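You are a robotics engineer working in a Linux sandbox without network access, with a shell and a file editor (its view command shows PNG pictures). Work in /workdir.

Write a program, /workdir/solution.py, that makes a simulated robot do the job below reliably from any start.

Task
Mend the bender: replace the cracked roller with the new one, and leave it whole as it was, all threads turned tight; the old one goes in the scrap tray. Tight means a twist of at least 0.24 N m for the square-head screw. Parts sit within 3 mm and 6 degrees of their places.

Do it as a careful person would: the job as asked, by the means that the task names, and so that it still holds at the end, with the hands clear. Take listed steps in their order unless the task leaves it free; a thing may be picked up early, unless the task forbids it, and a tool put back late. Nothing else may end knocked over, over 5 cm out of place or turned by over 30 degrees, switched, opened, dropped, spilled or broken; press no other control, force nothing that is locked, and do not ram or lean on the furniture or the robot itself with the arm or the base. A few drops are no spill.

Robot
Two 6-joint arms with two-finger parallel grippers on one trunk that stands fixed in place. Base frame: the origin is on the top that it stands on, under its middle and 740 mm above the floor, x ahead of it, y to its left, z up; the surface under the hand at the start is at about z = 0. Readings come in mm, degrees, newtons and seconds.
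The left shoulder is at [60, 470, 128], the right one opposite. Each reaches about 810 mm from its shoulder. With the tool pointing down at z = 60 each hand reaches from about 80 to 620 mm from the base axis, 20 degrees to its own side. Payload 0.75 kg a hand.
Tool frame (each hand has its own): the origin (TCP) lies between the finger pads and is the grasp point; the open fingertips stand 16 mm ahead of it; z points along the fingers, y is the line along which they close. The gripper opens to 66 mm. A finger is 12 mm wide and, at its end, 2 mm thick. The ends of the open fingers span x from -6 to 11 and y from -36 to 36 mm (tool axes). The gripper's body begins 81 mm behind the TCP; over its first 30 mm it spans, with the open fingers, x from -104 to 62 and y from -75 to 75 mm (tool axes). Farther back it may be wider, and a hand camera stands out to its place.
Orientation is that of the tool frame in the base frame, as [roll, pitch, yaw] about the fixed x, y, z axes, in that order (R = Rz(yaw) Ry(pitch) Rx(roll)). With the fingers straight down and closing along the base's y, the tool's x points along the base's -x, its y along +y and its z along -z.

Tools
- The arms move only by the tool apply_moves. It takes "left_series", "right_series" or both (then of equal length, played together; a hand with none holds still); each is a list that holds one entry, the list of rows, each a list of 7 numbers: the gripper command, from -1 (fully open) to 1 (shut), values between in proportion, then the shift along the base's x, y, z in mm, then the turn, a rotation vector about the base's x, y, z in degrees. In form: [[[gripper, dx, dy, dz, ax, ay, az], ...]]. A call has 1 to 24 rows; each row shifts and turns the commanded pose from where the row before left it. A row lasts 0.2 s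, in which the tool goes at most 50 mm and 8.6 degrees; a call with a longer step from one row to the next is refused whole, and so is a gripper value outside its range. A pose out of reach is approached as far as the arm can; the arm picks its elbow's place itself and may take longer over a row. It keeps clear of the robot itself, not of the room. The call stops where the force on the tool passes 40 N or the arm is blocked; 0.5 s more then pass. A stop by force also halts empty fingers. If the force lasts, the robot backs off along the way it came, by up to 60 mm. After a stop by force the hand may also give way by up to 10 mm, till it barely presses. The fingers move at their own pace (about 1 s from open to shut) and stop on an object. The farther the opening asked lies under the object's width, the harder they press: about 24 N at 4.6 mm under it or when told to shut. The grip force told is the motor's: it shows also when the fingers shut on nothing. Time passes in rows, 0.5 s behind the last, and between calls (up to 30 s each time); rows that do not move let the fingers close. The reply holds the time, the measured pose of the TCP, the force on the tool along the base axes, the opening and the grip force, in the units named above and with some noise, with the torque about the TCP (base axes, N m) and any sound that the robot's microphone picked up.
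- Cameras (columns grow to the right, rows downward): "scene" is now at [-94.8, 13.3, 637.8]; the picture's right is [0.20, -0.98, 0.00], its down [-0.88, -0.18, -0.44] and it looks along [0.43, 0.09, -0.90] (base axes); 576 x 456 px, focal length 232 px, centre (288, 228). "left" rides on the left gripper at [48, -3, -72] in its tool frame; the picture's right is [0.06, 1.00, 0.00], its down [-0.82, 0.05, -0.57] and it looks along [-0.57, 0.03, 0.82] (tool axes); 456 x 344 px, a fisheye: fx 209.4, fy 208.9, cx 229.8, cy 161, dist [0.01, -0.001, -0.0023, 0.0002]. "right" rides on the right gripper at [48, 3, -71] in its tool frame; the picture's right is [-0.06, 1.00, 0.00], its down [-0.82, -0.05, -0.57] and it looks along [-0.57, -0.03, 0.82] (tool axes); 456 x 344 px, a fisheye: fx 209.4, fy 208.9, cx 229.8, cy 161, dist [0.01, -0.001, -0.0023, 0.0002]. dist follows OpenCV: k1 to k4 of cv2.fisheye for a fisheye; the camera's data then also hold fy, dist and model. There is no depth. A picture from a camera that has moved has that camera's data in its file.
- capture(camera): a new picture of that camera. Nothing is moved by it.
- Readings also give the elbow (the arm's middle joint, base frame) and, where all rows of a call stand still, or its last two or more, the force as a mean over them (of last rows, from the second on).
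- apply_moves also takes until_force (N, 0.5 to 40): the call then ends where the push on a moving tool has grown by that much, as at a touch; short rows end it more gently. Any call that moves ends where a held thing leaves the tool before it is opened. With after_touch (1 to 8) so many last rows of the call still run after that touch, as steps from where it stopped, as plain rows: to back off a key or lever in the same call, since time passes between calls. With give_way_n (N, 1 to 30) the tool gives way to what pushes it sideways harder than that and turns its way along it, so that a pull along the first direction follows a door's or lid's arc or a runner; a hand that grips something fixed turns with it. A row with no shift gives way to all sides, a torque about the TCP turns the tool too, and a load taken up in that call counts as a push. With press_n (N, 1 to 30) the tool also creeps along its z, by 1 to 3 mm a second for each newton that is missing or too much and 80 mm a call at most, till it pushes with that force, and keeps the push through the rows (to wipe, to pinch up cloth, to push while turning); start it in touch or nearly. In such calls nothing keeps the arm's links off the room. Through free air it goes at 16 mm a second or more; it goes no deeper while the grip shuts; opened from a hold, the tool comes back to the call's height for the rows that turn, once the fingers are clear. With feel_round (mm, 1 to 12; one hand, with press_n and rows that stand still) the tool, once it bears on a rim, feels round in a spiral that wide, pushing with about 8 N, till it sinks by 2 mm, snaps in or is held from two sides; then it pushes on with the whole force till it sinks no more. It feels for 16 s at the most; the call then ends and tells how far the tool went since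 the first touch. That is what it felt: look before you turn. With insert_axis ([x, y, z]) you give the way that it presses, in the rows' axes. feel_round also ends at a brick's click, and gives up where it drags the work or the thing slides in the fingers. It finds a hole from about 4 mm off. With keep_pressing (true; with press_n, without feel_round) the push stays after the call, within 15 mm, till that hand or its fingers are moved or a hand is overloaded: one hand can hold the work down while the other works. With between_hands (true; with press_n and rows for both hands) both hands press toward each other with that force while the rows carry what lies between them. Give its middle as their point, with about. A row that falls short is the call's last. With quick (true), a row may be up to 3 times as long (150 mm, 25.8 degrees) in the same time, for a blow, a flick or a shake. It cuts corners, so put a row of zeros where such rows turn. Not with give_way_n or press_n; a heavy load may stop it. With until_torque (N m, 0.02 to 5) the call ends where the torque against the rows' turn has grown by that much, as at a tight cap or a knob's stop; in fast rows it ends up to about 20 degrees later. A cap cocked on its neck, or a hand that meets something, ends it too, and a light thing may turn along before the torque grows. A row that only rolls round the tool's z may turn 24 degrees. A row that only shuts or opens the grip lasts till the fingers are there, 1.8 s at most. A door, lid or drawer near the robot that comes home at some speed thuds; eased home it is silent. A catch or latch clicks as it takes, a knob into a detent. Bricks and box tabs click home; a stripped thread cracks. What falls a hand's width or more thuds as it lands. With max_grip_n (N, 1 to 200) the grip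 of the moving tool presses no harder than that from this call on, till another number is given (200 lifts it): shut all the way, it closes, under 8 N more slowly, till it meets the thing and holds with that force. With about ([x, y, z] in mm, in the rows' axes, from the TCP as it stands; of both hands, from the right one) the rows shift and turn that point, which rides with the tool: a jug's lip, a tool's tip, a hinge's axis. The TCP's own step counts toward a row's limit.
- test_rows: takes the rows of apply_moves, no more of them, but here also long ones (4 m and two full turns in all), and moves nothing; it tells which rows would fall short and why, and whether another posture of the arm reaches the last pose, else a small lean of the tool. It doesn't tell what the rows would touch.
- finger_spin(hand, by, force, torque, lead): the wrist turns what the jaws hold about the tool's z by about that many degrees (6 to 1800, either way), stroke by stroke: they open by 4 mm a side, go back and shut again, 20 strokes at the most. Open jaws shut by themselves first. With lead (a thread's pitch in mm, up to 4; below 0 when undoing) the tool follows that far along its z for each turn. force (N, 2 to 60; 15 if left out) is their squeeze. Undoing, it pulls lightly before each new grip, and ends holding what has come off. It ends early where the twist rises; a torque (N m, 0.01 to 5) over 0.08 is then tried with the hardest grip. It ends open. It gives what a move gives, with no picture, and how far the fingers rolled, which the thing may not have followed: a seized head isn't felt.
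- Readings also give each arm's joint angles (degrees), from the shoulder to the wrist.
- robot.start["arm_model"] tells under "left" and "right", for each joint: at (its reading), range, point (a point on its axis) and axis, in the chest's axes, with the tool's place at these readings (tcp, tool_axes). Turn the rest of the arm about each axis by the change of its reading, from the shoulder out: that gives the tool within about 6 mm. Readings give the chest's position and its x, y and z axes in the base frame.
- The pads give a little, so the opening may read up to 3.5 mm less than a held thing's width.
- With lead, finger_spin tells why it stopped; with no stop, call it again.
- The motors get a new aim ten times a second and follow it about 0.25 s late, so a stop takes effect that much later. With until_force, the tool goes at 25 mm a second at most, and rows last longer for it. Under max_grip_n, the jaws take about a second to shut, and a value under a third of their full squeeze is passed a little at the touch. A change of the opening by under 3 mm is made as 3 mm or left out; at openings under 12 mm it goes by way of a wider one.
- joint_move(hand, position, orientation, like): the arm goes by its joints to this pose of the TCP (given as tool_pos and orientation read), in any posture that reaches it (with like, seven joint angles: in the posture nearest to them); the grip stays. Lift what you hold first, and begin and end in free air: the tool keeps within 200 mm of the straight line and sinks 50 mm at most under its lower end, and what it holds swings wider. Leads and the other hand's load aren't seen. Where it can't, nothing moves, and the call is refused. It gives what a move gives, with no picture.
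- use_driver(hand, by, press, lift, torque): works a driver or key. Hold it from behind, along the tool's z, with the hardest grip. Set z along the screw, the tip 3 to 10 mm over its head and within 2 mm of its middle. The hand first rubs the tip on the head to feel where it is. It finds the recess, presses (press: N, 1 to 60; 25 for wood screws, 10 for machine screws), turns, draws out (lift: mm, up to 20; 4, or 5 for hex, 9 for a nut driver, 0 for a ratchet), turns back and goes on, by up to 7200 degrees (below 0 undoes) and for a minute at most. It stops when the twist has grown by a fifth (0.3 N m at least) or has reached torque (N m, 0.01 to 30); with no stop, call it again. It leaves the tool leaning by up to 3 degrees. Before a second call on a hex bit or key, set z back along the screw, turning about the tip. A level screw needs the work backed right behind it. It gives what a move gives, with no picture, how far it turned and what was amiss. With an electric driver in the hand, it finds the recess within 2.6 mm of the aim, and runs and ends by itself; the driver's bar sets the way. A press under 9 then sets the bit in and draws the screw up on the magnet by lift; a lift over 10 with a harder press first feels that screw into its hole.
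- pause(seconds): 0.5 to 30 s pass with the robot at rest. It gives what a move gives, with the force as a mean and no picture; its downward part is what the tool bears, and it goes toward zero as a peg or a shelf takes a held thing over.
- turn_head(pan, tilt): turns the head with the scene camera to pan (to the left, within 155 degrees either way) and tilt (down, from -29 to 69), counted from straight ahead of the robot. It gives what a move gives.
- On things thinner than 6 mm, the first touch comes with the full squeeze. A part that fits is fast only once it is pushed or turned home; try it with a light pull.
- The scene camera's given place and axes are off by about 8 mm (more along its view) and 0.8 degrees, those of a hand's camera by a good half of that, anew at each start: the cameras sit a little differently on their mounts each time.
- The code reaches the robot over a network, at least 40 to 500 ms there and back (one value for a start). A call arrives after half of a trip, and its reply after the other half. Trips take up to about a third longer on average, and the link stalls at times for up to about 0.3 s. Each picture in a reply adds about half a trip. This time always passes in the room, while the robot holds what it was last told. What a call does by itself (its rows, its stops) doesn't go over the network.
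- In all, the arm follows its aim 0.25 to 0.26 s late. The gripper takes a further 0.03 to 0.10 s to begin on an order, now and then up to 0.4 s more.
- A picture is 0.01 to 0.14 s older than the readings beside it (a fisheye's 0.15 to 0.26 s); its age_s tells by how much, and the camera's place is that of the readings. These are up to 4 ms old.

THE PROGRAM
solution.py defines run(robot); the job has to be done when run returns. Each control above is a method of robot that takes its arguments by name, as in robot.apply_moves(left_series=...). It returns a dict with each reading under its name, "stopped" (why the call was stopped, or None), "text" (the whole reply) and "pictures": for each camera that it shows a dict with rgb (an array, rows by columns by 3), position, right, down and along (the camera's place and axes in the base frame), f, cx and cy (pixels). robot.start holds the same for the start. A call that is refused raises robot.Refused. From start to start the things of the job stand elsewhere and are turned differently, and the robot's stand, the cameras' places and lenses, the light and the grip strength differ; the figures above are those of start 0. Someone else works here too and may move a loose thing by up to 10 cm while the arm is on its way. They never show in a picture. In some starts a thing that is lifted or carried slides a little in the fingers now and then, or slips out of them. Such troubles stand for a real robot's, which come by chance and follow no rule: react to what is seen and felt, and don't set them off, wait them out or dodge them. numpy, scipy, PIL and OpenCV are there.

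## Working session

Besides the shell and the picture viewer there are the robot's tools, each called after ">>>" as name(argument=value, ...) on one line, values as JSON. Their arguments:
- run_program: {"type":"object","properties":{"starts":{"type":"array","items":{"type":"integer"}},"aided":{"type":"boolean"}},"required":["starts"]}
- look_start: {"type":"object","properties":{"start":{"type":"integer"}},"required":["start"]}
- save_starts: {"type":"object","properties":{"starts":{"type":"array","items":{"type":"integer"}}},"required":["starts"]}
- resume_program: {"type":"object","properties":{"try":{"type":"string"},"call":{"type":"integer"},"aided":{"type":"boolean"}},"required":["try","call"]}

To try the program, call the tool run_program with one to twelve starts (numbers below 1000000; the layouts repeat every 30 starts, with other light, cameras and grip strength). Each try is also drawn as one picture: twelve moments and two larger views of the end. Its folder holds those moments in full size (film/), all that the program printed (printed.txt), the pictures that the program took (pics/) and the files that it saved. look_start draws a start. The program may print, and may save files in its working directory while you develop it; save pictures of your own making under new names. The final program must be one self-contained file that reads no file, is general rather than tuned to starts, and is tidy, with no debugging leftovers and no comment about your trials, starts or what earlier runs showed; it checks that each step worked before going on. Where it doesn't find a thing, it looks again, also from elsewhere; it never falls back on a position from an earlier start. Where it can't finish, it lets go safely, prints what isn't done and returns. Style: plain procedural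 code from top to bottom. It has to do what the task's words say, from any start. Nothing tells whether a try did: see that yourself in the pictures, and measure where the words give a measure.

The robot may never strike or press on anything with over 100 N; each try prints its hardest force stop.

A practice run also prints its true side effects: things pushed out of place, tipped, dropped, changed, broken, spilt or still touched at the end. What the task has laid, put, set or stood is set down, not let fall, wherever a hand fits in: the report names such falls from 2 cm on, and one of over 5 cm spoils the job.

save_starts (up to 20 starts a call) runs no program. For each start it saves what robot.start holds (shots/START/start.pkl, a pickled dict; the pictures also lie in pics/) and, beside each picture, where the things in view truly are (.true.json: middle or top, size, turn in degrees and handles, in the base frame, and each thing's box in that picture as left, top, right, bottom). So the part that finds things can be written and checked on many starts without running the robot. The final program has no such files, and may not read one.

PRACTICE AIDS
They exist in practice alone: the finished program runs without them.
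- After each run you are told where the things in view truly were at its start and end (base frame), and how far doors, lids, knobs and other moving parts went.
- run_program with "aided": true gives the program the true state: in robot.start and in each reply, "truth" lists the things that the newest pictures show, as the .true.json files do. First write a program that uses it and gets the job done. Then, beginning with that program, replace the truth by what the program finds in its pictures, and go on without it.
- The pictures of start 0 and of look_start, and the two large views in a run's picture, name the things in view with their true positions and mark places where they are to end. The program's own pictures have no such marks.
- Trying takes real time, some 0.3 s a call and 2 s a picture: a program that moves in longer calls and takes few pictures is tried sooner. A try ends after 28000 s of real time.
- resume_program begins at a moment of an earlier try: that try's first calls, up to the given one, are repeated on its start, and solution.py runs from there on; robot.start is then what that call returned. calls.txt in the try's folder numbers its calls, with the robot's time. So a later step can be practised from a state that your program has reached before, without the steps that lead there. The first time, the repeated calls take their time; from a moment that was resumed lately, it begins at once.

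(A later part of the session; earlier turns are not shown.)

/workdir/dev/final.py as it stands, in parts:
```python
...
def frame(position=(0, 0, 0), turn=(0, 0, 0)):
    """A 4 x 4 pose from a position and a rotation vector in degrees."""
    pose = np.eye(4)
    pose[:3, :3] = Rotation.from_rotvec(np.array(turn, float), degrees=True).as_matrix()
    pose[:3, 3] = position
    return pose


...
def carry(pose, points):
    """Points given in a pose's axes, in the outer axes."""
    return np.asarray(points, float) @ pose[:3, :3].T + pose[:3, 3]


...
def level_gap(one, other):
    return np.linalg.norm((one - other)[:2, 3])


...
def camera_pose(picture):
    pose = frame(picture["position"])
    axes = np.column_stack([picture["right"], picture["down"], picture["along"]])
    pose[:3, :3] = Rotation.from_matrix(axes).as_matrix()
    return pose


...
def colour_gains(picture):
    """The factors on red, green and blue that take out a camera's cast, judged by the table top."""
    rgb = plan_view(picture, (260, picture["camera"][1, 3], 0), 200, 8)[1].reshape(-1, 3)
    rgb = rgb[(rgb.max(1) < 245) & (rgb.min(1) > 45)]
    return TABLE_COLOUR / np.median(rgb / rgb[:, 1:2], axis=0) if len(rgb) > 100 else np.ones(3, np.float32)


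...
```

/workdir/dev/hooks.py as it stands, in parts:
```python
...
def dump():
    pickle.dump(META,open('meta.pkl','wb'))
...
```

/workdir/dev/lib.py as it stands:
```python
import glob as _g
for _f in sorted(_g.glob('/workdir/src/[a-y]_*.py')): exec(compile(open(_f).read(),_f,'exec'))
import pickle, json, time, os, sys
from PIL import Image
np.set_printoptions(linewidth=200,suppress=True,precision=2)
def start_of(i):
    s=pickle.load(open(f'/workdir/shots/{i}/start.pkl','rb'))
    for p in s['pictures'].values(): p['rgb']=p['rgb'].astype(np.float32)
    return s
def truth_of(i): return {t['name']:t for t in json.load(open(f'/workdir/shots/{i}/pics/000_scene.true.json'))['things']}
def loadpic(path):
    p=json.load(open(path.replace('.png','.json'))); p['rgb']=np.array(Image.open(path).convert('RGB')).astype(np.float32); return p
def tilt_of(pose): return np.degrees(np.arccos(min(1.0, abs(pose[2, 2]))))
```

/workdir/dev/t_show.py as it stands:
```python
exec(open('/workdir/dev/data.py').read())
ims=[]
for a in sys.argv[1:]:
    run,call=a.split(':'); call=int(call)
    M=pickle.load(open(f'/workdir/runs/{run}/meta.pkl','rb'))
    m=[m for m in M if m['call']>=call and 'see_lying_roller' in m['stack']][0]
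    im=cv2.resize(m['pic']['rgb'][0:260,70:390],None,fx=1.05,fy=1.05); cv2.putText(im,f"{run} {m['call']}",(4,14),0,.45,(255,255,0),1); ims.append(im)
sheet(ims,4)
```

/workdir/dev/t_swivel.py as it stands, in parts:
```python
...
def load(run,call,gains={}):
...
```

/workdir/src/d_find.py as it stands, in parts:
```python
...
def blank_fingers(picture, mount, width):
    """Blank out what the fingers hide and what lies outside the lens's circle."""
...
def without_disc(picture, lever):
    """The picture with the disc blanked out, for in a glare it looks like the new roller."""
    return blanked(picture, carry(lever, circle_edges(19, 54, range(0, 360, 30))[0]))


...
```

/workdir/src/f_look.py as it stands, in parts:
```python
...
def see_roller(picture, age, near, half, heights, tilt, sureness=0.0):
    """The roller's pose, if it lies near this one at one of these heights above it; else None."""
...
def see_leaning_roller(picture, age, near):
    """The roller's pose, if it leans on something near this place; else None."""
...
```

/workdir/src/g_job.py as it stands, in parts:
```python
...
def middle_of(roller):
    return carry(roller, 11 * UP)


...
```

>>> run_program(starts=[305,308,309,310,311,312,313,314], aided=true)

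```text
start 305: the program ran to its end; ended at 1869 s after 1098 calls; force stops 0; side effects: none; picture: runs/067_start305/film.png
truly, at the start (base frame, mm): new roller middle [317.0, 40.0, 11.0], turned 141.0 degrees; bending lever middle [205.0, -50.0, 32.0], turned -90.0 degrees; cover disc middle [205.0, 45.0, 51.0], turned -90.0 degrees; square-head screw middle [205.0, 45.0, 55.0], turned -90.0 degrees; cracked roller middle [205.0, 45.0, 23.0], turned -90.0 degrees; bender scrap top [321.0, 252.0, 4.0], turned -96.0 degrees; box key middle [321.0, -145.0, 63.0], turned -101.0 degrees; key stand middle [321.0, -145.0, 14.0], turned -101.0 degrees; leaflet middle [554.0, 18.0, 133.0], turned -95.0 degrees; scrap tray middle [321.0, 252.0, 18.0], turned -96.0 degrees
truly, at the end (base frame, mm): new roller middle [14.0, -73.0, 24.0], turned 105.0 degrees; bending lever middle [226.0, -61.0, 32.0], turned -120.0 degrees; cover disc middle [272.0, 14.0, 49.0], turned -118.0 degrees; square-head screw middle [272.0, 15.0, 53.0], turned -31.0 degrees; cracked roller middle [326.0, 243.0, 15.0], turned -112.0 degrees; bender scrap top [321.0, 252.0, 4.0], turned -96.0 degrees; scrap tray middle [321.0, 252.0, 18.0], turned -96.0 degrees; box key middle [321.0, -145.0, 63.0], turned -101.0 degrees; key stand middle [321.0, -145.0, 14.0], turned -101.0 degrees
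Setback: injected.
Setback: injected.
Setback: injected.
Setback: the left hand's camera does not find the old roller.
Setback: injected.
Setback: injected.
Setback: injected.
Setback: no hand gets at the new roller.
Setback: no hand gets at the new roller.
Setback: the right hand met something on its way.
Setback: no hand gets at the new roller.
Setback: no hand gets at the new roller.
Setback: no hand gets at the new roller.
Setback: no hand gets at the new roller.
Setback: the right hand met something on its way.
Setback: no hand gets at the new roller.
STUCK

start 308: the program ran to its end; ended at 694 s after 399 calls; force stops 0; side effects: none; picture: runs/067_start308/film.png
truly, at the start (base frame, mm): new roller middle [55.0, -95.0, 11.0], turned -7.0 degrees; bending lever middle [255.0, -100.0, 32.0], turned -90.0 degrees; cover disc middle [255.0, -5.0, 51.0], turned -90.0 degrees; square-head screw middle [255.0, -5.0, 55.0], turned -90.0 degrees; cracked roller middle [255.0, -5.0, 23.0], turned -90.0 degrees; bender scrap top [245.0, 243.0, 4.0], turned -74.0 degrees; box key middle [403.0, -321.0, 63.0], turned -58.0 degrees; scrap tray middle [245.0, 243.0, 18.0], turned -74.0 degrees; leaflet middle [502.0, 13.0, 133.0], turned -104.0 degrees; key stand middle [403.0, -321.0, 14.0], turned -58.0 degrees
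truly, at the end (base frame, mm): new roller middle [55.0, -95.0, 11.0], turned -7.0 degrees; bending lever middle [278.0, -104.0, 32.0], turned -118.0 degrees; cover disc middle [324.0, -20.0, 49.0], turned -118.0 degrees; square-head screw middle [324.0, -20.0, 53.0], turned -28.0 degrees; cracked roller middle [-110.0, -73.0, 25.0], turned 6.0 degrees; bender scrap top [245.0, 243.0, 4.0], turned -74.0 degrees; box key middle [403.0, -321.0, 63.0], turned -58.0 degrees; key stand middle [403.0, -321.0, 14.0], turned -58.0 degrees; scrap tray middle [245.0, 243.0, 18.0], turned -74.0 degrees
Setback: injected.
Setback: injected.
Setback: injected.
Setback: the right hand met something on its way.
Setback: the left hand met something on its way.
Setback: the left hand met something on its way.
Setback: the right hand met something on its way.
Setback: the left hand met something on its way.
Setback: the left hand met something on its way.
Setback: the right hand met something on its way.
Setback: the left hand met something on its way.
Setback: the left hand met something on its way.
STUCK

start 309: the program ran to its end; ended at 613 s after 385 calls; force stops 0; side effects: none; picture: runs/067_start309/film.png
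truly, at the start (base frame, mm): new roller middle [135.0, -165.0, 11.0], turned 180.0 degrees; bending lever middle [305.0, -50.0, 32.0], turned -90.0 degrees; cover disc middle [305.0, 45.0, 51.0], turned -90.0 degrees; square-head screw middle [305.0, 45.0, 55.0], turned -90.0 degrees; cracked roller middle [305.0, 45.0, 23.0], turned -90.0 degrees; bender scrap top [306.0, 317.0, 4.0], turned -82.0 degrees; scrap tray middle [306.0, 317.0, 18.0], turned -82.0 degrees; leaflet middle [608.0, -157.0, 133.0], turned -102.0 degrees; box key middle [290.0, -339.0, 63.0], turned -79.0 degrees; key stand middle [290.0, -339.0, 14.0], turned -79.0 degrees
truly, at the end (base frame, mm): new roller middle [135.0, -165.0, 11.0], turned 180.0 degrees; bending lever middle [327.0, -55.0, 32.0], turned -118.0 degrees; cover disc middle [373.0, 30.0, 49.0], turned -118.0 degrees; square-head screw middle [373.0, 30.0, 53.0], turned -27.0 degrees; cracked roller middle [262.0, -90.0, 35.0], turned 152.0 degrees; bender scrap top [306.0, 317.0, 4.0], turned -82.0 degrees; scrap tray middle [306.0, 317.0, 18.0], turned -82.0 degrees; box key middle [290.0, -339.0, 63.0], turned -79.0 degrees; key stand middle [290.0, -339.0, 14.0], turned -79.0 degrees; leaflet middle [608.0, -157.0, 133.0], turned -102.0 degrees
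Setback: injected.
Setback: injected.
Setback: no grip is found on the old roller.
Setback: no grip is found on the old roller.
Setback: no grip is found on the old roller.
Setback: no grip is found on the old roller.
Setback: no grip is found on the old roller.
Setback: no grip is found on the old roller.
Setback: no grip is found on the old roller.
STUCK

start 310: the program ran to its end; ended at 1384 s after 847 calls; force stops 0; side effects: bender roller on the floor; picture: runs/067_start310/film.png
truly, at the start (base frame, mm): new roller middle [175.0, -208.0, 11.0], turned 84.0 degrees; bending lever middle [255.0, -50.0, 32.0], turned -90.0 degrees; cover disc middle [255.0, 45.0, 51.0], turned -90.0 degrees; square-head screw middle [255.0, 45.0, 55.0], turned -90.0 degrees; cracked roller middle [255.0, 45.0, 23.0], turned -90.0 degrees; bender scrap top [345.0, 264.0, 4.0], turned -55.0 degrees; box key middle [405.0, -187.0, 63.0], turned -81.0 degrees; key stand middle [405.0, -187.0, 14.0], turned -81.0 degrees; scrap tray middle [345.0, 264.0, 18.0], turned -55.0 degrees; leaflet middle [600.0, 52.0, 133.0], turned -88.0 degrees
truly, at the end (base frame, mm): bending lever middle [280.0, -53.0, 32.0], turned -126.0 degrees; cover disc middle [334.0, 27.0, 49.0], turned -124.0 degrees; square-head screw middle [333.0, 26.0, 53.0], turned -34.0 degrees; cracked roller middle [357.0, 263.0, 15.0], turned 23.0 degrees; bender scrap top [345.0, 264.0, 4.0], turned -55.0 degrees; box key middle [405.0, -187.0, 63.0], turned -81.0 degrees; key stand middle [405.0, -187.0, 14.0], turned -81.0 degrees; scrap tray middle [345.0, 264.0, 18.0], turned -55.0 degrees; leaflet middle [600.0, 52.0, 133.0], turned -88.0 degrees
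Setback: injected.
Setback: injected.
Setback: the right jaws stand at 0.0 mm instead of 49.8 mm.
Setback: the left hand's camera does not find the old roller.
Setback: injected.
Setback: the left jaws stand at 0.0 mm instead of 49.8 mm.
Setback: injected.
Setback: the right jaws stand at 0.0 mm instead of 21.8 mm.
Setback: injected.
Setback: the right hand's camera does not find the new roller.
Setback: the right hand's camera does not find the new roller.
Setback: the left hand's camera does not find the new roller.
Setback: the right hand's camera does not find the new roller.
Setback: the right hand's camera does not find the new roller.
Setback: the left hand's camera does not find the new roller.
Setback: the right hand's camera does not find the new roller.
STUCK

start 311: the program ran to its end; ended at 1180 s after 736 calls; force stops 0; side effects: none; picture: runs/067_start311/film.png
truly, at the start (base frame, mm): new roller middle [96.0, -48.0, 11.0], turned -133.0 degrees; bending lever middle [305.0, 50.0, 32.0], turned -90.0 degrees; cover disc middle [305.0, 145.0, 51.0], turned -90.0 degrees; square-head screw middle [305.0, 145.0, 55.0], turned -90.0 degrees; cracked roller middle [305.0, 145.0, 23.0], turned -90.0 degrees; bender scrap top [384.0, 388.0, 4.0], turned -111.0 degrees; box key middle [377.0, -157.0, 63.0], turned -80.0 degrees; scrap tray middle [384.0, 388.0, 18.0], turned -111.0 degrees; key stand middle [377.0, -157.0, 14.0], turned -80.0 degrees; leaflet middle [639.0, -37.0, 133.0], turned -92.0 degrees
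truly, at the end (base frame, mm): new roller middle [456.0, 346.0, 26.0], turned 35.0 degrees; bending lever middle [327.0, 48.0, 32.0], turned -119.0 degrees; cover disc middle [368.0, 132.0, 49.0], turned -112.0 degrees; square-head screw middle [368.0, 131.0, 53.0], turned -22.0 degrees; cracked roller middle [394.0, 379.0, 15.0], turned 87.0 degrees; bender scrap top [384.0, 388.0, 4.0], turned -111.0 degrees; scrap tray middle [384.0, 388.0, 18.0], turned -111.0 degrees; box key middle [377.0, -157.0, 63.0], turned -80.0 degrees; key stand middle [377.0, -157.0, 14.0], turned -80.0 degrees; leaflet middle [639.0, -37.0, 133.0], turned -92.0 degrees
Setback: injected.
Setback: injected.
Setback: injected.
Setback: injected.
Setback: injected.
Setback: the left hand's camera does not find the new roller.
Setback: the left hand's camera does not find the new roller.
Setback: the left hand's camera does not find the new roller.
Setback: the left hand's camera does not find the new roller.
Setback: the left hand's camera does not find the new roller.
Setback: the left hand's camera does not find the new roller.
Setback: the left hand's camera does not find the new roller.
STUCK

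start 312: the program ran to its end; ended at 972 s after 610 calls; force stops 0; side effects: bender roller old on the floor; picture: runs/067_start312/film.png
truly, at the start (base frame, mm): new roller middle [39.0, -188.0, 11.0], turned 19.0 degrees; bending lever middle [255.0, -100.0, 32.0], turned -90.0 degrees; cover disc middle [255.0, -5.0, 51.0], turned -90.0 degrees; square-head screw middle [255.0, -5.0, 55.0], turned -90.0 degrees; cracked roller middle [255.0, -5.0, 23.0], turned -90.0 degrees; bender scrap top [224.0, 222.0, 4.0], turned -109.0 degrees; box key middle [371.0, -332.0, 63.0], turned -57.0 degrees; scrap tray middle [224.0, 222.0, 18.0], turned -109.0 degrees; key stand middle [371.0, -332.0, 14.0], turned -57.0 degrees; leaflet middle [599.0, 23.0, 133.0], turned -94.0 degrees
truly, at the end (base frame, mm): new roller middle [39.0, -188.0, 11.0], turned 19.0 degrees; bending lever middle [280.0, -104.0, 32.0], turned -120.0 degrees; cover disc middle [328.0, -21.0, 49.0], turned -120.0 degrees; square-head screw middle [328.0, -21.0, 53.0], turned -30.0 degrees; bender scrap top [224.0, 222.0, 4.0], turned -109.0 degrees; box key middle [371.0, -332.0, 63.0], turned -57.0 degrees; scrap tray middle [224.0, 222.0, 18.0], turned -109.0 degrees; key stand middle [371.0, -332.0, 14.0], turned -57.0 degrees; leaflet middle [599.0, 23.0, 133.0], turned -94.0 degrees
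Setback: injected.
Setback: the right jaws stand at 9.1 mm instead of 49.8 mm.
Setback: injected.
Setback: injected.
Setback: no camera finds the old roller.
Setback: no camera finds the old roller.
Setback: no camera finds the old roller.
Setback: no camera finds the old roller.
Setback: no camera finds the old roller.
Setback: no camera finds the old roller.
Setback: no camera finds the old roller.
Setback: no camera finds the old roller.
Setback: no camera finds the old roller.
STUCK

start 313: the program ran to its end; ended at 1089 s after 672 calls; force stops 0; side effects: none; picture: runs/067_start313/film.png
truly, at the start (base frame, mm): new roller middle [122.0, 28.0, 11.0], turned 46.0 degrees; bending lever middle [255.0, -50.0, 32.0], turned -90.0 degrees; cover disc middle [255.0, 45.0, 51.0], turned -90.0 degrees; square-head screw middle [255.0, 45.0, 55.0], turned -90.0 degrees; cracked roller middle [255.0, 45.0, 23.0], turned -90.0 degrees; bender scrap top [234.0, 234.0, 4.0], turned -88.0 degrees; box key middle [324.0, -241.0, 63.0], turned -76.0 degrees; key stand middle [324.0, -241.0, 14.0], turned -76.0 degrees; scrap tray middle [234.0, 234.0, 18.0], turned -88.0 degrees; leaflet middle [566.0, 56.0, 133.0], turned -98.0 degrees
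truly, at the end (base frame, mm): new roller middle [255.0, 45.0, 23.0], turned 105.0 degrees; bending lever middle [279.0, -54.0, 32.0], turned -121.0 degrees; cover disc middle [328.0, 29.0, 49.0], turned -121.0 degrees; square-head screw middle [328.0, 29.0, 53.0], turned -31.0 degrees; cracked roller middle [244.0, 223.0, 15.0], turned 144.0 degrees; bender scrap top [234.0, 234.0, 4.0], turned -88.0 degrees; box key middle [324.0, -241.0, 63.0], turned -76.0 degrees; scrap tray middle [234.0, 234.0, 18.0], turned -88.0 degrees; key stand middle [324.0, -241.0, 14.0], turned -76.0 degrees
Setback: injected.
Setback: injected.
Setback: injected.
Setback: injected.
Setback: injected.
Setback: injected.

start 314: the program ran to its end; ended at 1113 s after 676 calls; force stops 0; side effects: none; picture: runs/067_start314/film.png
truly, at the start (base frame, mm): new roller middle [207.0, -261.0, 11.0], turned 39.0 degrees; bending lever middle [205.0, -50.0, 32.0], turned -90.0 degrees; cover disc middle [205.0, 45.0, 51.0], turned -90.0 degrees; square-head screw middle [205.0, 45.0, 55.0], turned -90.0 degrees; cracked roller middle [205.0, 45.0, 23.0], turned -90.0 degrees; bender scrap top [229.0, 317.0, 4.0], turned -80.0 degrees; box key middle [361.0, -253.0, 63.0], turned -69.0 degrees; key stand middle [361.0, -253.0, 14.0], turned -69.0 degrees; leaflet middle [532.0, 31.0, 133.0], turned -93.0 degrees; scrap tray middle [229.0, 317.0, 18.0], turned -80.0 degrees
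truly, at the end (base frame, mm): new roller middle [205.0, 45.0, 23.0], turned 104.0 degrees; bending lever middle [229.0, -54.0, 32.0], turned -119.0 degrees; cover disc middle [276.0, 30.0, 49.0], turned -118.0 degrees; square-head screw middle [275.0, 30.0, 53.0], turned -28.0 degrees; cracked roller middle [230.0, 314.0, 15.0], turned 161.0 degrees; bender scrap top [229.0, 317.0, 4.0], turned -80.0 degrees; scrap tray middle [229.0, 317.0, 18.0], turned -80.0 degrees; box key middle [361.0, -253.0, 63.0], turned -69.0 degrees; key stand middle [361.0, -253.0, 14.0], turned -69.0 degrees
Setback: injected.
Setback: no grip is found on the old roller.
Setback: the left jaws stand at 0.0 mm instead of 21.8 mm.
Setback: injected.
Setback: injected.
Setback: injected.
Setback: injected.
Setback: injected.
Setback: the left hand's camera does not find the new roller.
Setback: the left hand's camera does not find the new roller.
```

```bash
cd /workdir && for s in 308 305; do echo == $s; grep -v "spot" runs/067_start$s/log.txt | tail -26 | cut -c1-250; done;  for s in 309 311; do echo == $s; grep -v "spot tray\|spot key" runs/067_start$s/log.txt | tail -22 | cut -c1-200; done
```

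```text
== 308
#324 558s  see old [-365.7  -66.    11. ] 0.18 0.21 err [-0.7  2.1 -3. ] tilt 0.6/90
#324 558s  see old [-367.8  -45.    19.4] -1.00 0.39 err [-1.8 13.3 -0.4] tilt 61.7/90
#324 558s  see old [-365.7  -66.    11. ] 0.18 0.21 err [-0.7  2.1 -3. ] tilt 0.6/90
#324 558s  see old [-363.9  -73.2   25. ] 0.84 95.00 err [0.2 5.8 0. ] tilt 90.0/90
#329 574s TEXT left hand out of reach, approached as far as the arm can: row 13 (row 13: the arm would meet the robot's body; short by 33.0 mm and 5.0 degrees)
#330 575s TROUBLE the left hand met something on its way ['bounded:165', 'faulty:137', 'scrap_old_roller:580', 'go_over_roller:472', 'travel:224']
#344 594s  see old [-365.6  -65.4   10.8] 0.18 0.21 err [-0.6  2.7 -3.2] tilt 0.6/90
#344 594s  see old [-365.   -45.1   22.5] -1.00 0.34 err [-0.  13.1  2.5] tilt 63.0/90
#344 594s  see old [-365.6  -65.4   10.8] 0.18 0.21 err [-0.6  2.7 -3.2] tilt 0.6/90
#344 594s  see old [-363.9  -73.2   25. ] 0.84 95.00 err [0.2 5.8 0. ] tilt 90.0/90
#348 608s TEXT left hand out of reach, approached as far as the arm can: row 13 (row 13: the arm would meet the robot's body; short by 33.0 mm and 5.0 degrees)
#349 609s TROUBLE the left hand met something on its way ['bounded:165', 'faulty:137', 'scrap_old_roller:580', 'go_over_roller:472', 'travel:224']
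#360 624s TEXT right hand out of reach, approached as far as the arm can: row 13 (row 13: the arm would meet the robot's body; short by 16.0 mm and 4.0 degrees)
#361 625s TROUBLE the right hand met something on its way ['bounded:165', 'faulty:137', 'scrap_old_roller:580', 'go_over_roller:472', 'travel:224']
#374 643s  see old [-365.8  -67.9   10.1] 0.19 0.17 err [-0.7  0.1 -3.9] tilt 0.4/90
#374 643s  see old [-369.3  -72.9   10.5] -1.00 0.29 err [-3.   1.9 -5.9] tilt 38.8/90
#374 643s  see old [-365.8  -67.9   10.1] 0.19 0.17 err [-0.7  0.1 -3.9] tilt 0.4/90
#374 643s  see old [-363.9  -73.2   25. ] 0.83 95.00 err [0.2 5.8 0. ] tilt 90.0/90
#379 658s TEXT left hand out of reach, approached as far as the arm can: row 13 (row 13: the arm would meet the robot's body; short by 33.0 mm and 5.0 degrees)
#380 659s TROUBLE the left hand met something on its way ['bounded:165', 'faulty:137', 'scrap_old_roller:580', 'go_over_roller:472', 'travel:224']
#394 678s  see old [-365.5  -64.3   11.3] 0.20 0.22 err [-0.6  3.6 -2.7] tilt 0.5/90
#394 678s  see old [-371.4  -73.6   12.5] -1.00 0.33 err [-3.5  1.4 -4.6] tilt 43.5/90
#394 678s  see old [-365.5  -64.3   11.3] 0.20 0.22 err [-0.6  3.6 -2.7] tilt 0.5/90
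#394 678s  see old [-363.8  -74.2   25. ] 0.83 95.00 err [0.3 4.8 0. ] tilt 90.0/90
#398 693s TEXT left hand out of reach, approached as far as the arm can: row 12 (row 12: the arm would meet the robot's body; short by 4.0 mm and 1.0 degrees)
#399 694s TROUBLE the left hand met something on its way ['bounded:165', 'faulty:137', 'scrap_old_roller:580', 'go_over_roller:472', 'travel:224']
== 305
#906 1535s  see new [-185.4  -63.7    9.1] 0.28 0.28 err [ 5.4 54.3 -4. ] tilt 1.3/90
#906 1535s  see new [-212.5 -109.1   59.3] -1.00 0.27 err [-12.8  13.9  39.8] tilt 65.7/90
#906 1535s  see new [-185.4  -63.7    9.1] 0.28 0.28 err [ 5.4 54.3 -4. ] tilt 1.3/90
#906 1535s  see new [-201.3 -115.1   25. ] 0.49 15.00 err [0.3 5.6 1. ] tilt 90.0/90
#906 1535s TROUBLE no hand gets at the new roller ['bounded:165', 'faulty:137', 'fit_new_roller:629', 'go_over_roller:477', 'pull_clear:450']
#949 1610s gain 0.6912578 [ 19. -72.  40.]
#954 1616s  see new [-185.4  -63.    11.8] 0.28 0.26 err [ 5.3 54.9 -1.2] tilt 1.8/90
#954 1616s  see new [-203.9  -62.7   58.3] -1.00 0.47 err [-11.8  45.4  38.8] tilt 65.8/90
#954 1616s  see new [-185.4  -63.    11.8] 0.28 0.26 err [ 5.3 54.9 -1.2] tilt 1.8/90
#954 1616s  see new [-200.6 -115.2   25. ] 0.46 20.00 err [0.8 6.5 1. ] tilt 90.0/90
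#954 1616s TROUBLE no hand gets at the new roller ['bounded:165', 'faulty:137', 'fit_new_roller:629', 'go_over_roller:477', 'pull_clear:450']
#997 1691s gain 0.7394363 [ 19. -72.  40.]
#1003 1703s  see new [-207.9  -70.2    9.4] 0.30 0.26 err [-16.8  47.9  -3.6] tilt 1.0/90
#1003 1703s  see new [-175.8 -102.7   38.7] -1.00 0.32 err [ 7.2 16.4 22.1] tilt 47.5/90
#1003 1703s  see new [-207.9  -70.2    9.4] 0.30 0.26 err [-16.8  47.9  -3.6] tilt 1.0/90
#1003 1703s  see new [-205.3 -112.9   25. ] 0.54 10.00 err [-3.5  6.9  1. ] tilt 90.0/90
#1003 1703s TROUBLE no hand gets at the new roller ['bounded:165', 'faulty:137', 'fit_new_roller:629', 'go_over_roller:477', 'pull_clear:450']
#1047 1783s gain 0.7318924 [ 22. -72.  40.]
#1050 1790s TEXT right hand out of reach, approached as far as the arm can: row 20 (row 20: the arm would meet the robot's body; short by 18.0 mm and 7.0 degrees)
#1051 1791s TROUBLE the right hand met something on its way ['bounded:165', 'faulty:137', 'fit_new_roller:629', 'go_over_roller:472', 'travel:224']
#1093 1862s gain 0.6995839 [ 19. -72.  40.]
#1098 1869s  see new [-184.   -62.8    7.6] 0.28 0.33 err [ 6.7 55.3 -5.4] tilt 1.9/90
#1098 1869s  see new [-209.8  -61.4   48.4] -1.00 0.34 err [-21.4  47.7  30.2] tilt 58.3/90
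#1098 1869s  see new [-184.   -62.8    7.6] 0.28 0.33 err [ 6.7 55.3 -5.4] tilt 1.9/90
#1098 1869s  see new [-200.6 -115.2   25. ] 0.46 20.00 err [0.8 6.5 1. ] tilt 90.0/90
#1098 1869s TROUBLE no hand gets at the new roller ['bounded:165', 'faulty:137', 'fit_new_roller:629', 'go_over_roller:477', 'pull_clear:450']
== 309
#350 551s  see old [ -41.1 -135.6   21.7] 0.56 0.47 err [ 1.9 -0.8 -2.3] tilt 1.1/35
#350 551s  see old [ -39.6 -130.5   24.2] -1.00 0.75 err [-0.6 -0.6 -1.9] tilt 35.9/35
#354 560s look n 154 jump [-3.5  0.8 -0.5]
#354 560s  see old [ -46.8 -138.7   15.5] 0.86 0.60 err [-3.  -3.1 -8.5] tilt 5.1/35
#358 566s  see old [ -41.5 -135.5   22.4] 0.56 0.40 err [ 1.5 -0.8 -1.6] tilt 1.4/35
#358 566s  see old [ -39.8 -130.6   23.7] -1.00 0.73 err [-0.8 -0.6 -2.3] tilt 35.5/35
#358 566s TROUBLE no grip is found on the old roller ['bounded:165', 'faulty:140', 'go_over_roller:488']
#363 575s spot old [277. -90.   0.] 0.0
#364 575s spot new [ 142. -164.    0.] 0.0
#368 584s look n 137 jump [-4.1  2.3 -1. ]
#368 584s  see old [ -47.3 -137.7   14.2] 0.83 0.53 err [-3.4 -2.5 -9.9] tilt 4.6/35
#368 584s  see old [ -39.3 -130.1   24.9] -1.00 0.70 err [-0.5 -0.1 -1.3] tilt 36.9/35
#373 591s  see old [ -47.2 -138.5   14.5] 0.86 0.57 err [-3.3 -3.  -9.5] tilt 5.5/35
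#377 597s look n 119 jump [ 4.4 -1.4  1. ]
#377 597s  see old [ -41.4 -135.5   22.5] 0.57 0.43 err [ 1.7 -0.8 -1.5] tilt 1.6/35
#377 597s  see old [ -39.7 -130.6   23.8] -1.00 0.72 err [-0.7 -0.6 -2.2] tilt 35.7/35
#381 606s look n 158 jump [-3.5  1.4 -0.5]
#381 606s  see old [ -46.4 -138.7   14.6] 0.87 0.56 err [-2.7 -3.1 -9.5] tilt 4.7/35
#385 612s look n 119 jump [ 3.5 -0.6  0.7]
#385 612s  see old [ -41.3 -135.3   22. ] 0.56 0.46 err [ 1.7 -0.6 -2. ] tilt 1.3/35
#385 612s  see old [ -39.6 -130.5   24.2] -1.00 0.74 err [-0.6 -0.5 -1.9] tilt 35.7/35
#385 612s TROUBLE no grip is found on the old roller ['bounded:165', 'faulty:140', 'go_over_roller:488']
== 311
#682 1089s gain 0.60079825 [448. 336.  40.]
#683 1089s spot old [400. 369.   0.] 0.0
#687 1097s  see new [161.8 201.2   9.9] 0.09 0.20 err [10.9  0.4 -5.1] tilt 0.9/130
#687 1097s  see new [167.3 196.1  16.7] -1.00 0.34 err [10.8 -0.3 -1. ] tilt 41.1/130
#687 1097s  see new [161.8 201.2   9.9] 0.09 0.20 err [10.9  0.4 -5.1] tilt 0.9/130
#687 1097s  see new [162.  200.4  25. ] 0.25 140.00 err [ 2.5  6.4 -1. ] tilt 90.0/130
#687 1097s TROUBLE the left hand's camera does not find the new roller ['bounded:165', 'faulty:140', 'go_over_roller:475', 'see_lying_roller:428']
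#693 1107s spot new None None
#696 1111s spot new None None
#699 1115s spot new None None
#702 1118s spot new None None
#707 1128s spot new None None
#715 1145s spot new None None
#721 1158s spot new None None
#726 1166s spot new None None
#730 1172s gain 0.6130237 [448. 336.  40.]
#731 1172s spot old [400. 369.   0.] 0.0
#736 1179s  see new [164.1 208.7   2.3] 0.05 0.18 err [ 13.    7.4 -12.7] tilt 1.5/130
#736 1179s  see new [143.2 214.3  10.7] -1.00 0.37 err [-0.2  9.6 -8.3] tilt 50.6/130
#736 1179s  see new [164.1 208.7   2.3] 0.05 0.18 err [ 13.    7.4 -12.7] tilt 1.5/130
#736 1179s  see new [160.4 201.7  25. ] 0.16 140.00 err [ 1.   7.7 -1. ] tilt 90.0/130
#736 1179s TROUBLE the left hand's camera does not find the new roller ['bounded:165', 'faulty:140', 'go_over_roller:475', 'see_lying_roller:428']
```

```bash
cd /workdir && python3 dev/t_show.py 067_start309:370 067_start309:378 067_start311:700 067_start311:715 2>&1 | tail -3
```

```text
(no output)
```

View /workdir/pics/v1.png

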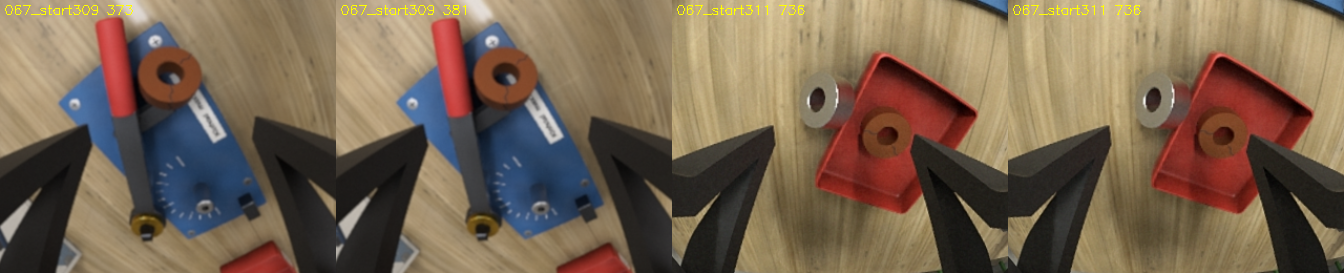

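```bash
cd /workdir && cat > dev/t_lean4.py <<'E'
exec(open('/workdir/dev/data.py').read())
LAST=[]
def note_part(age,pose,score,share): LAST.append((pose,score,share))
def note(*a): pass
from multiprocessing import Pool
D=[]
rng=np.random.default_rng(0)
for d in sorted(glob.glob('/workdir/runs/06[5-9]_*')):
    if not os.path.exists(d+'/meta.pkl'): continue
    M=pickle.load(open(d+'/meta.pkl','rb')); G={}; seen={}; TR={}; TB=None
    for m in M:
        def pic(m):
            p=dict(m['pic']); p['rgb']=p['rgb'].astype(np.float32); p['camera']=camera_pose(p); return p
        if m['name'] not in G: G[m['name']]=colour_gains(pic(m))
        TR.update(m['truth'])
        if TB is None and 'bending lever' in TR: TB=frame(np.array(TR['bending lever']['centre'])*[1,1,0]+[0,95,0])
        if 'see_lying_roller' not in m['stack'] or 'tool' not in m: continue
        for age,nm in (('new','new roller'),('old','cracked roller')):
            t=m['truth'].get(nm)
            if not t: continue
            X=m['bench']@np.linalg.inv(TB); c=carry(X,t['centre']); tilt=min(t['tilt'],180-t['tilt'])
            key=(age,)+tuple(np.round(np.array(t['centre'])/8))
            if level_gap(m['tool'],frame(c))<45 and seen.get(key,0)<(2 if tilt<8 else 1 if tilt>80 else 6):
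                seen[key]=seen.get(key,0)+1
                g=G[m['name']]; p=pic(m); p['rgb']=np.minimum(p['rgb']*g,255*g.min())
                p['rgb']=blank_fingers(p,np.linalg.inv(m['tool'])@m['camera'],m['width']); p['camera']=m['camera']
                L=TR['bending lever']; lever=X@frame(np.array(L['centre'])*[1,1,0],(0,0,L['yaw']+90))@frame((0,95.25,0))
                D.append((os.path.basename(d),m['call'],age,p,c,tilt,lever))
print(len(D),flush=True)
def one(k):
    run,call,age,p,c,tilt,lever=D[k]; p=without_disc(p,lever); near=frame(c*(1,1,0)+(4,-4,0))
    LAST.clear(); see_roller(p,age,near,125,(0,6,12,22,34,46),2); see_leaning_roller(p,age,near)
    (f,fs,fh),(l,_,lh)=LAST
    return run,call,age,tilt,fs,fh,np.linalg.norm((middle_of(f)-c)[:2]),lh,tilt_of(l),np.linalg.norm((middle_of(l)-c)[:2])
cv2.setNumThreads(1)
R=Pool(2).map(one,range(len(D)),4)
pickle.dump(R,open('/tmp/lean4.pkl','wb'))
E
time OMP_NUM_THREADS=1 OPENBLAS_NUM_THREADS=1 python3 dev/t_lean4.py
```

```text
455
real	8m11.255s
user	15m51.677s
sys	0m2.608s
```

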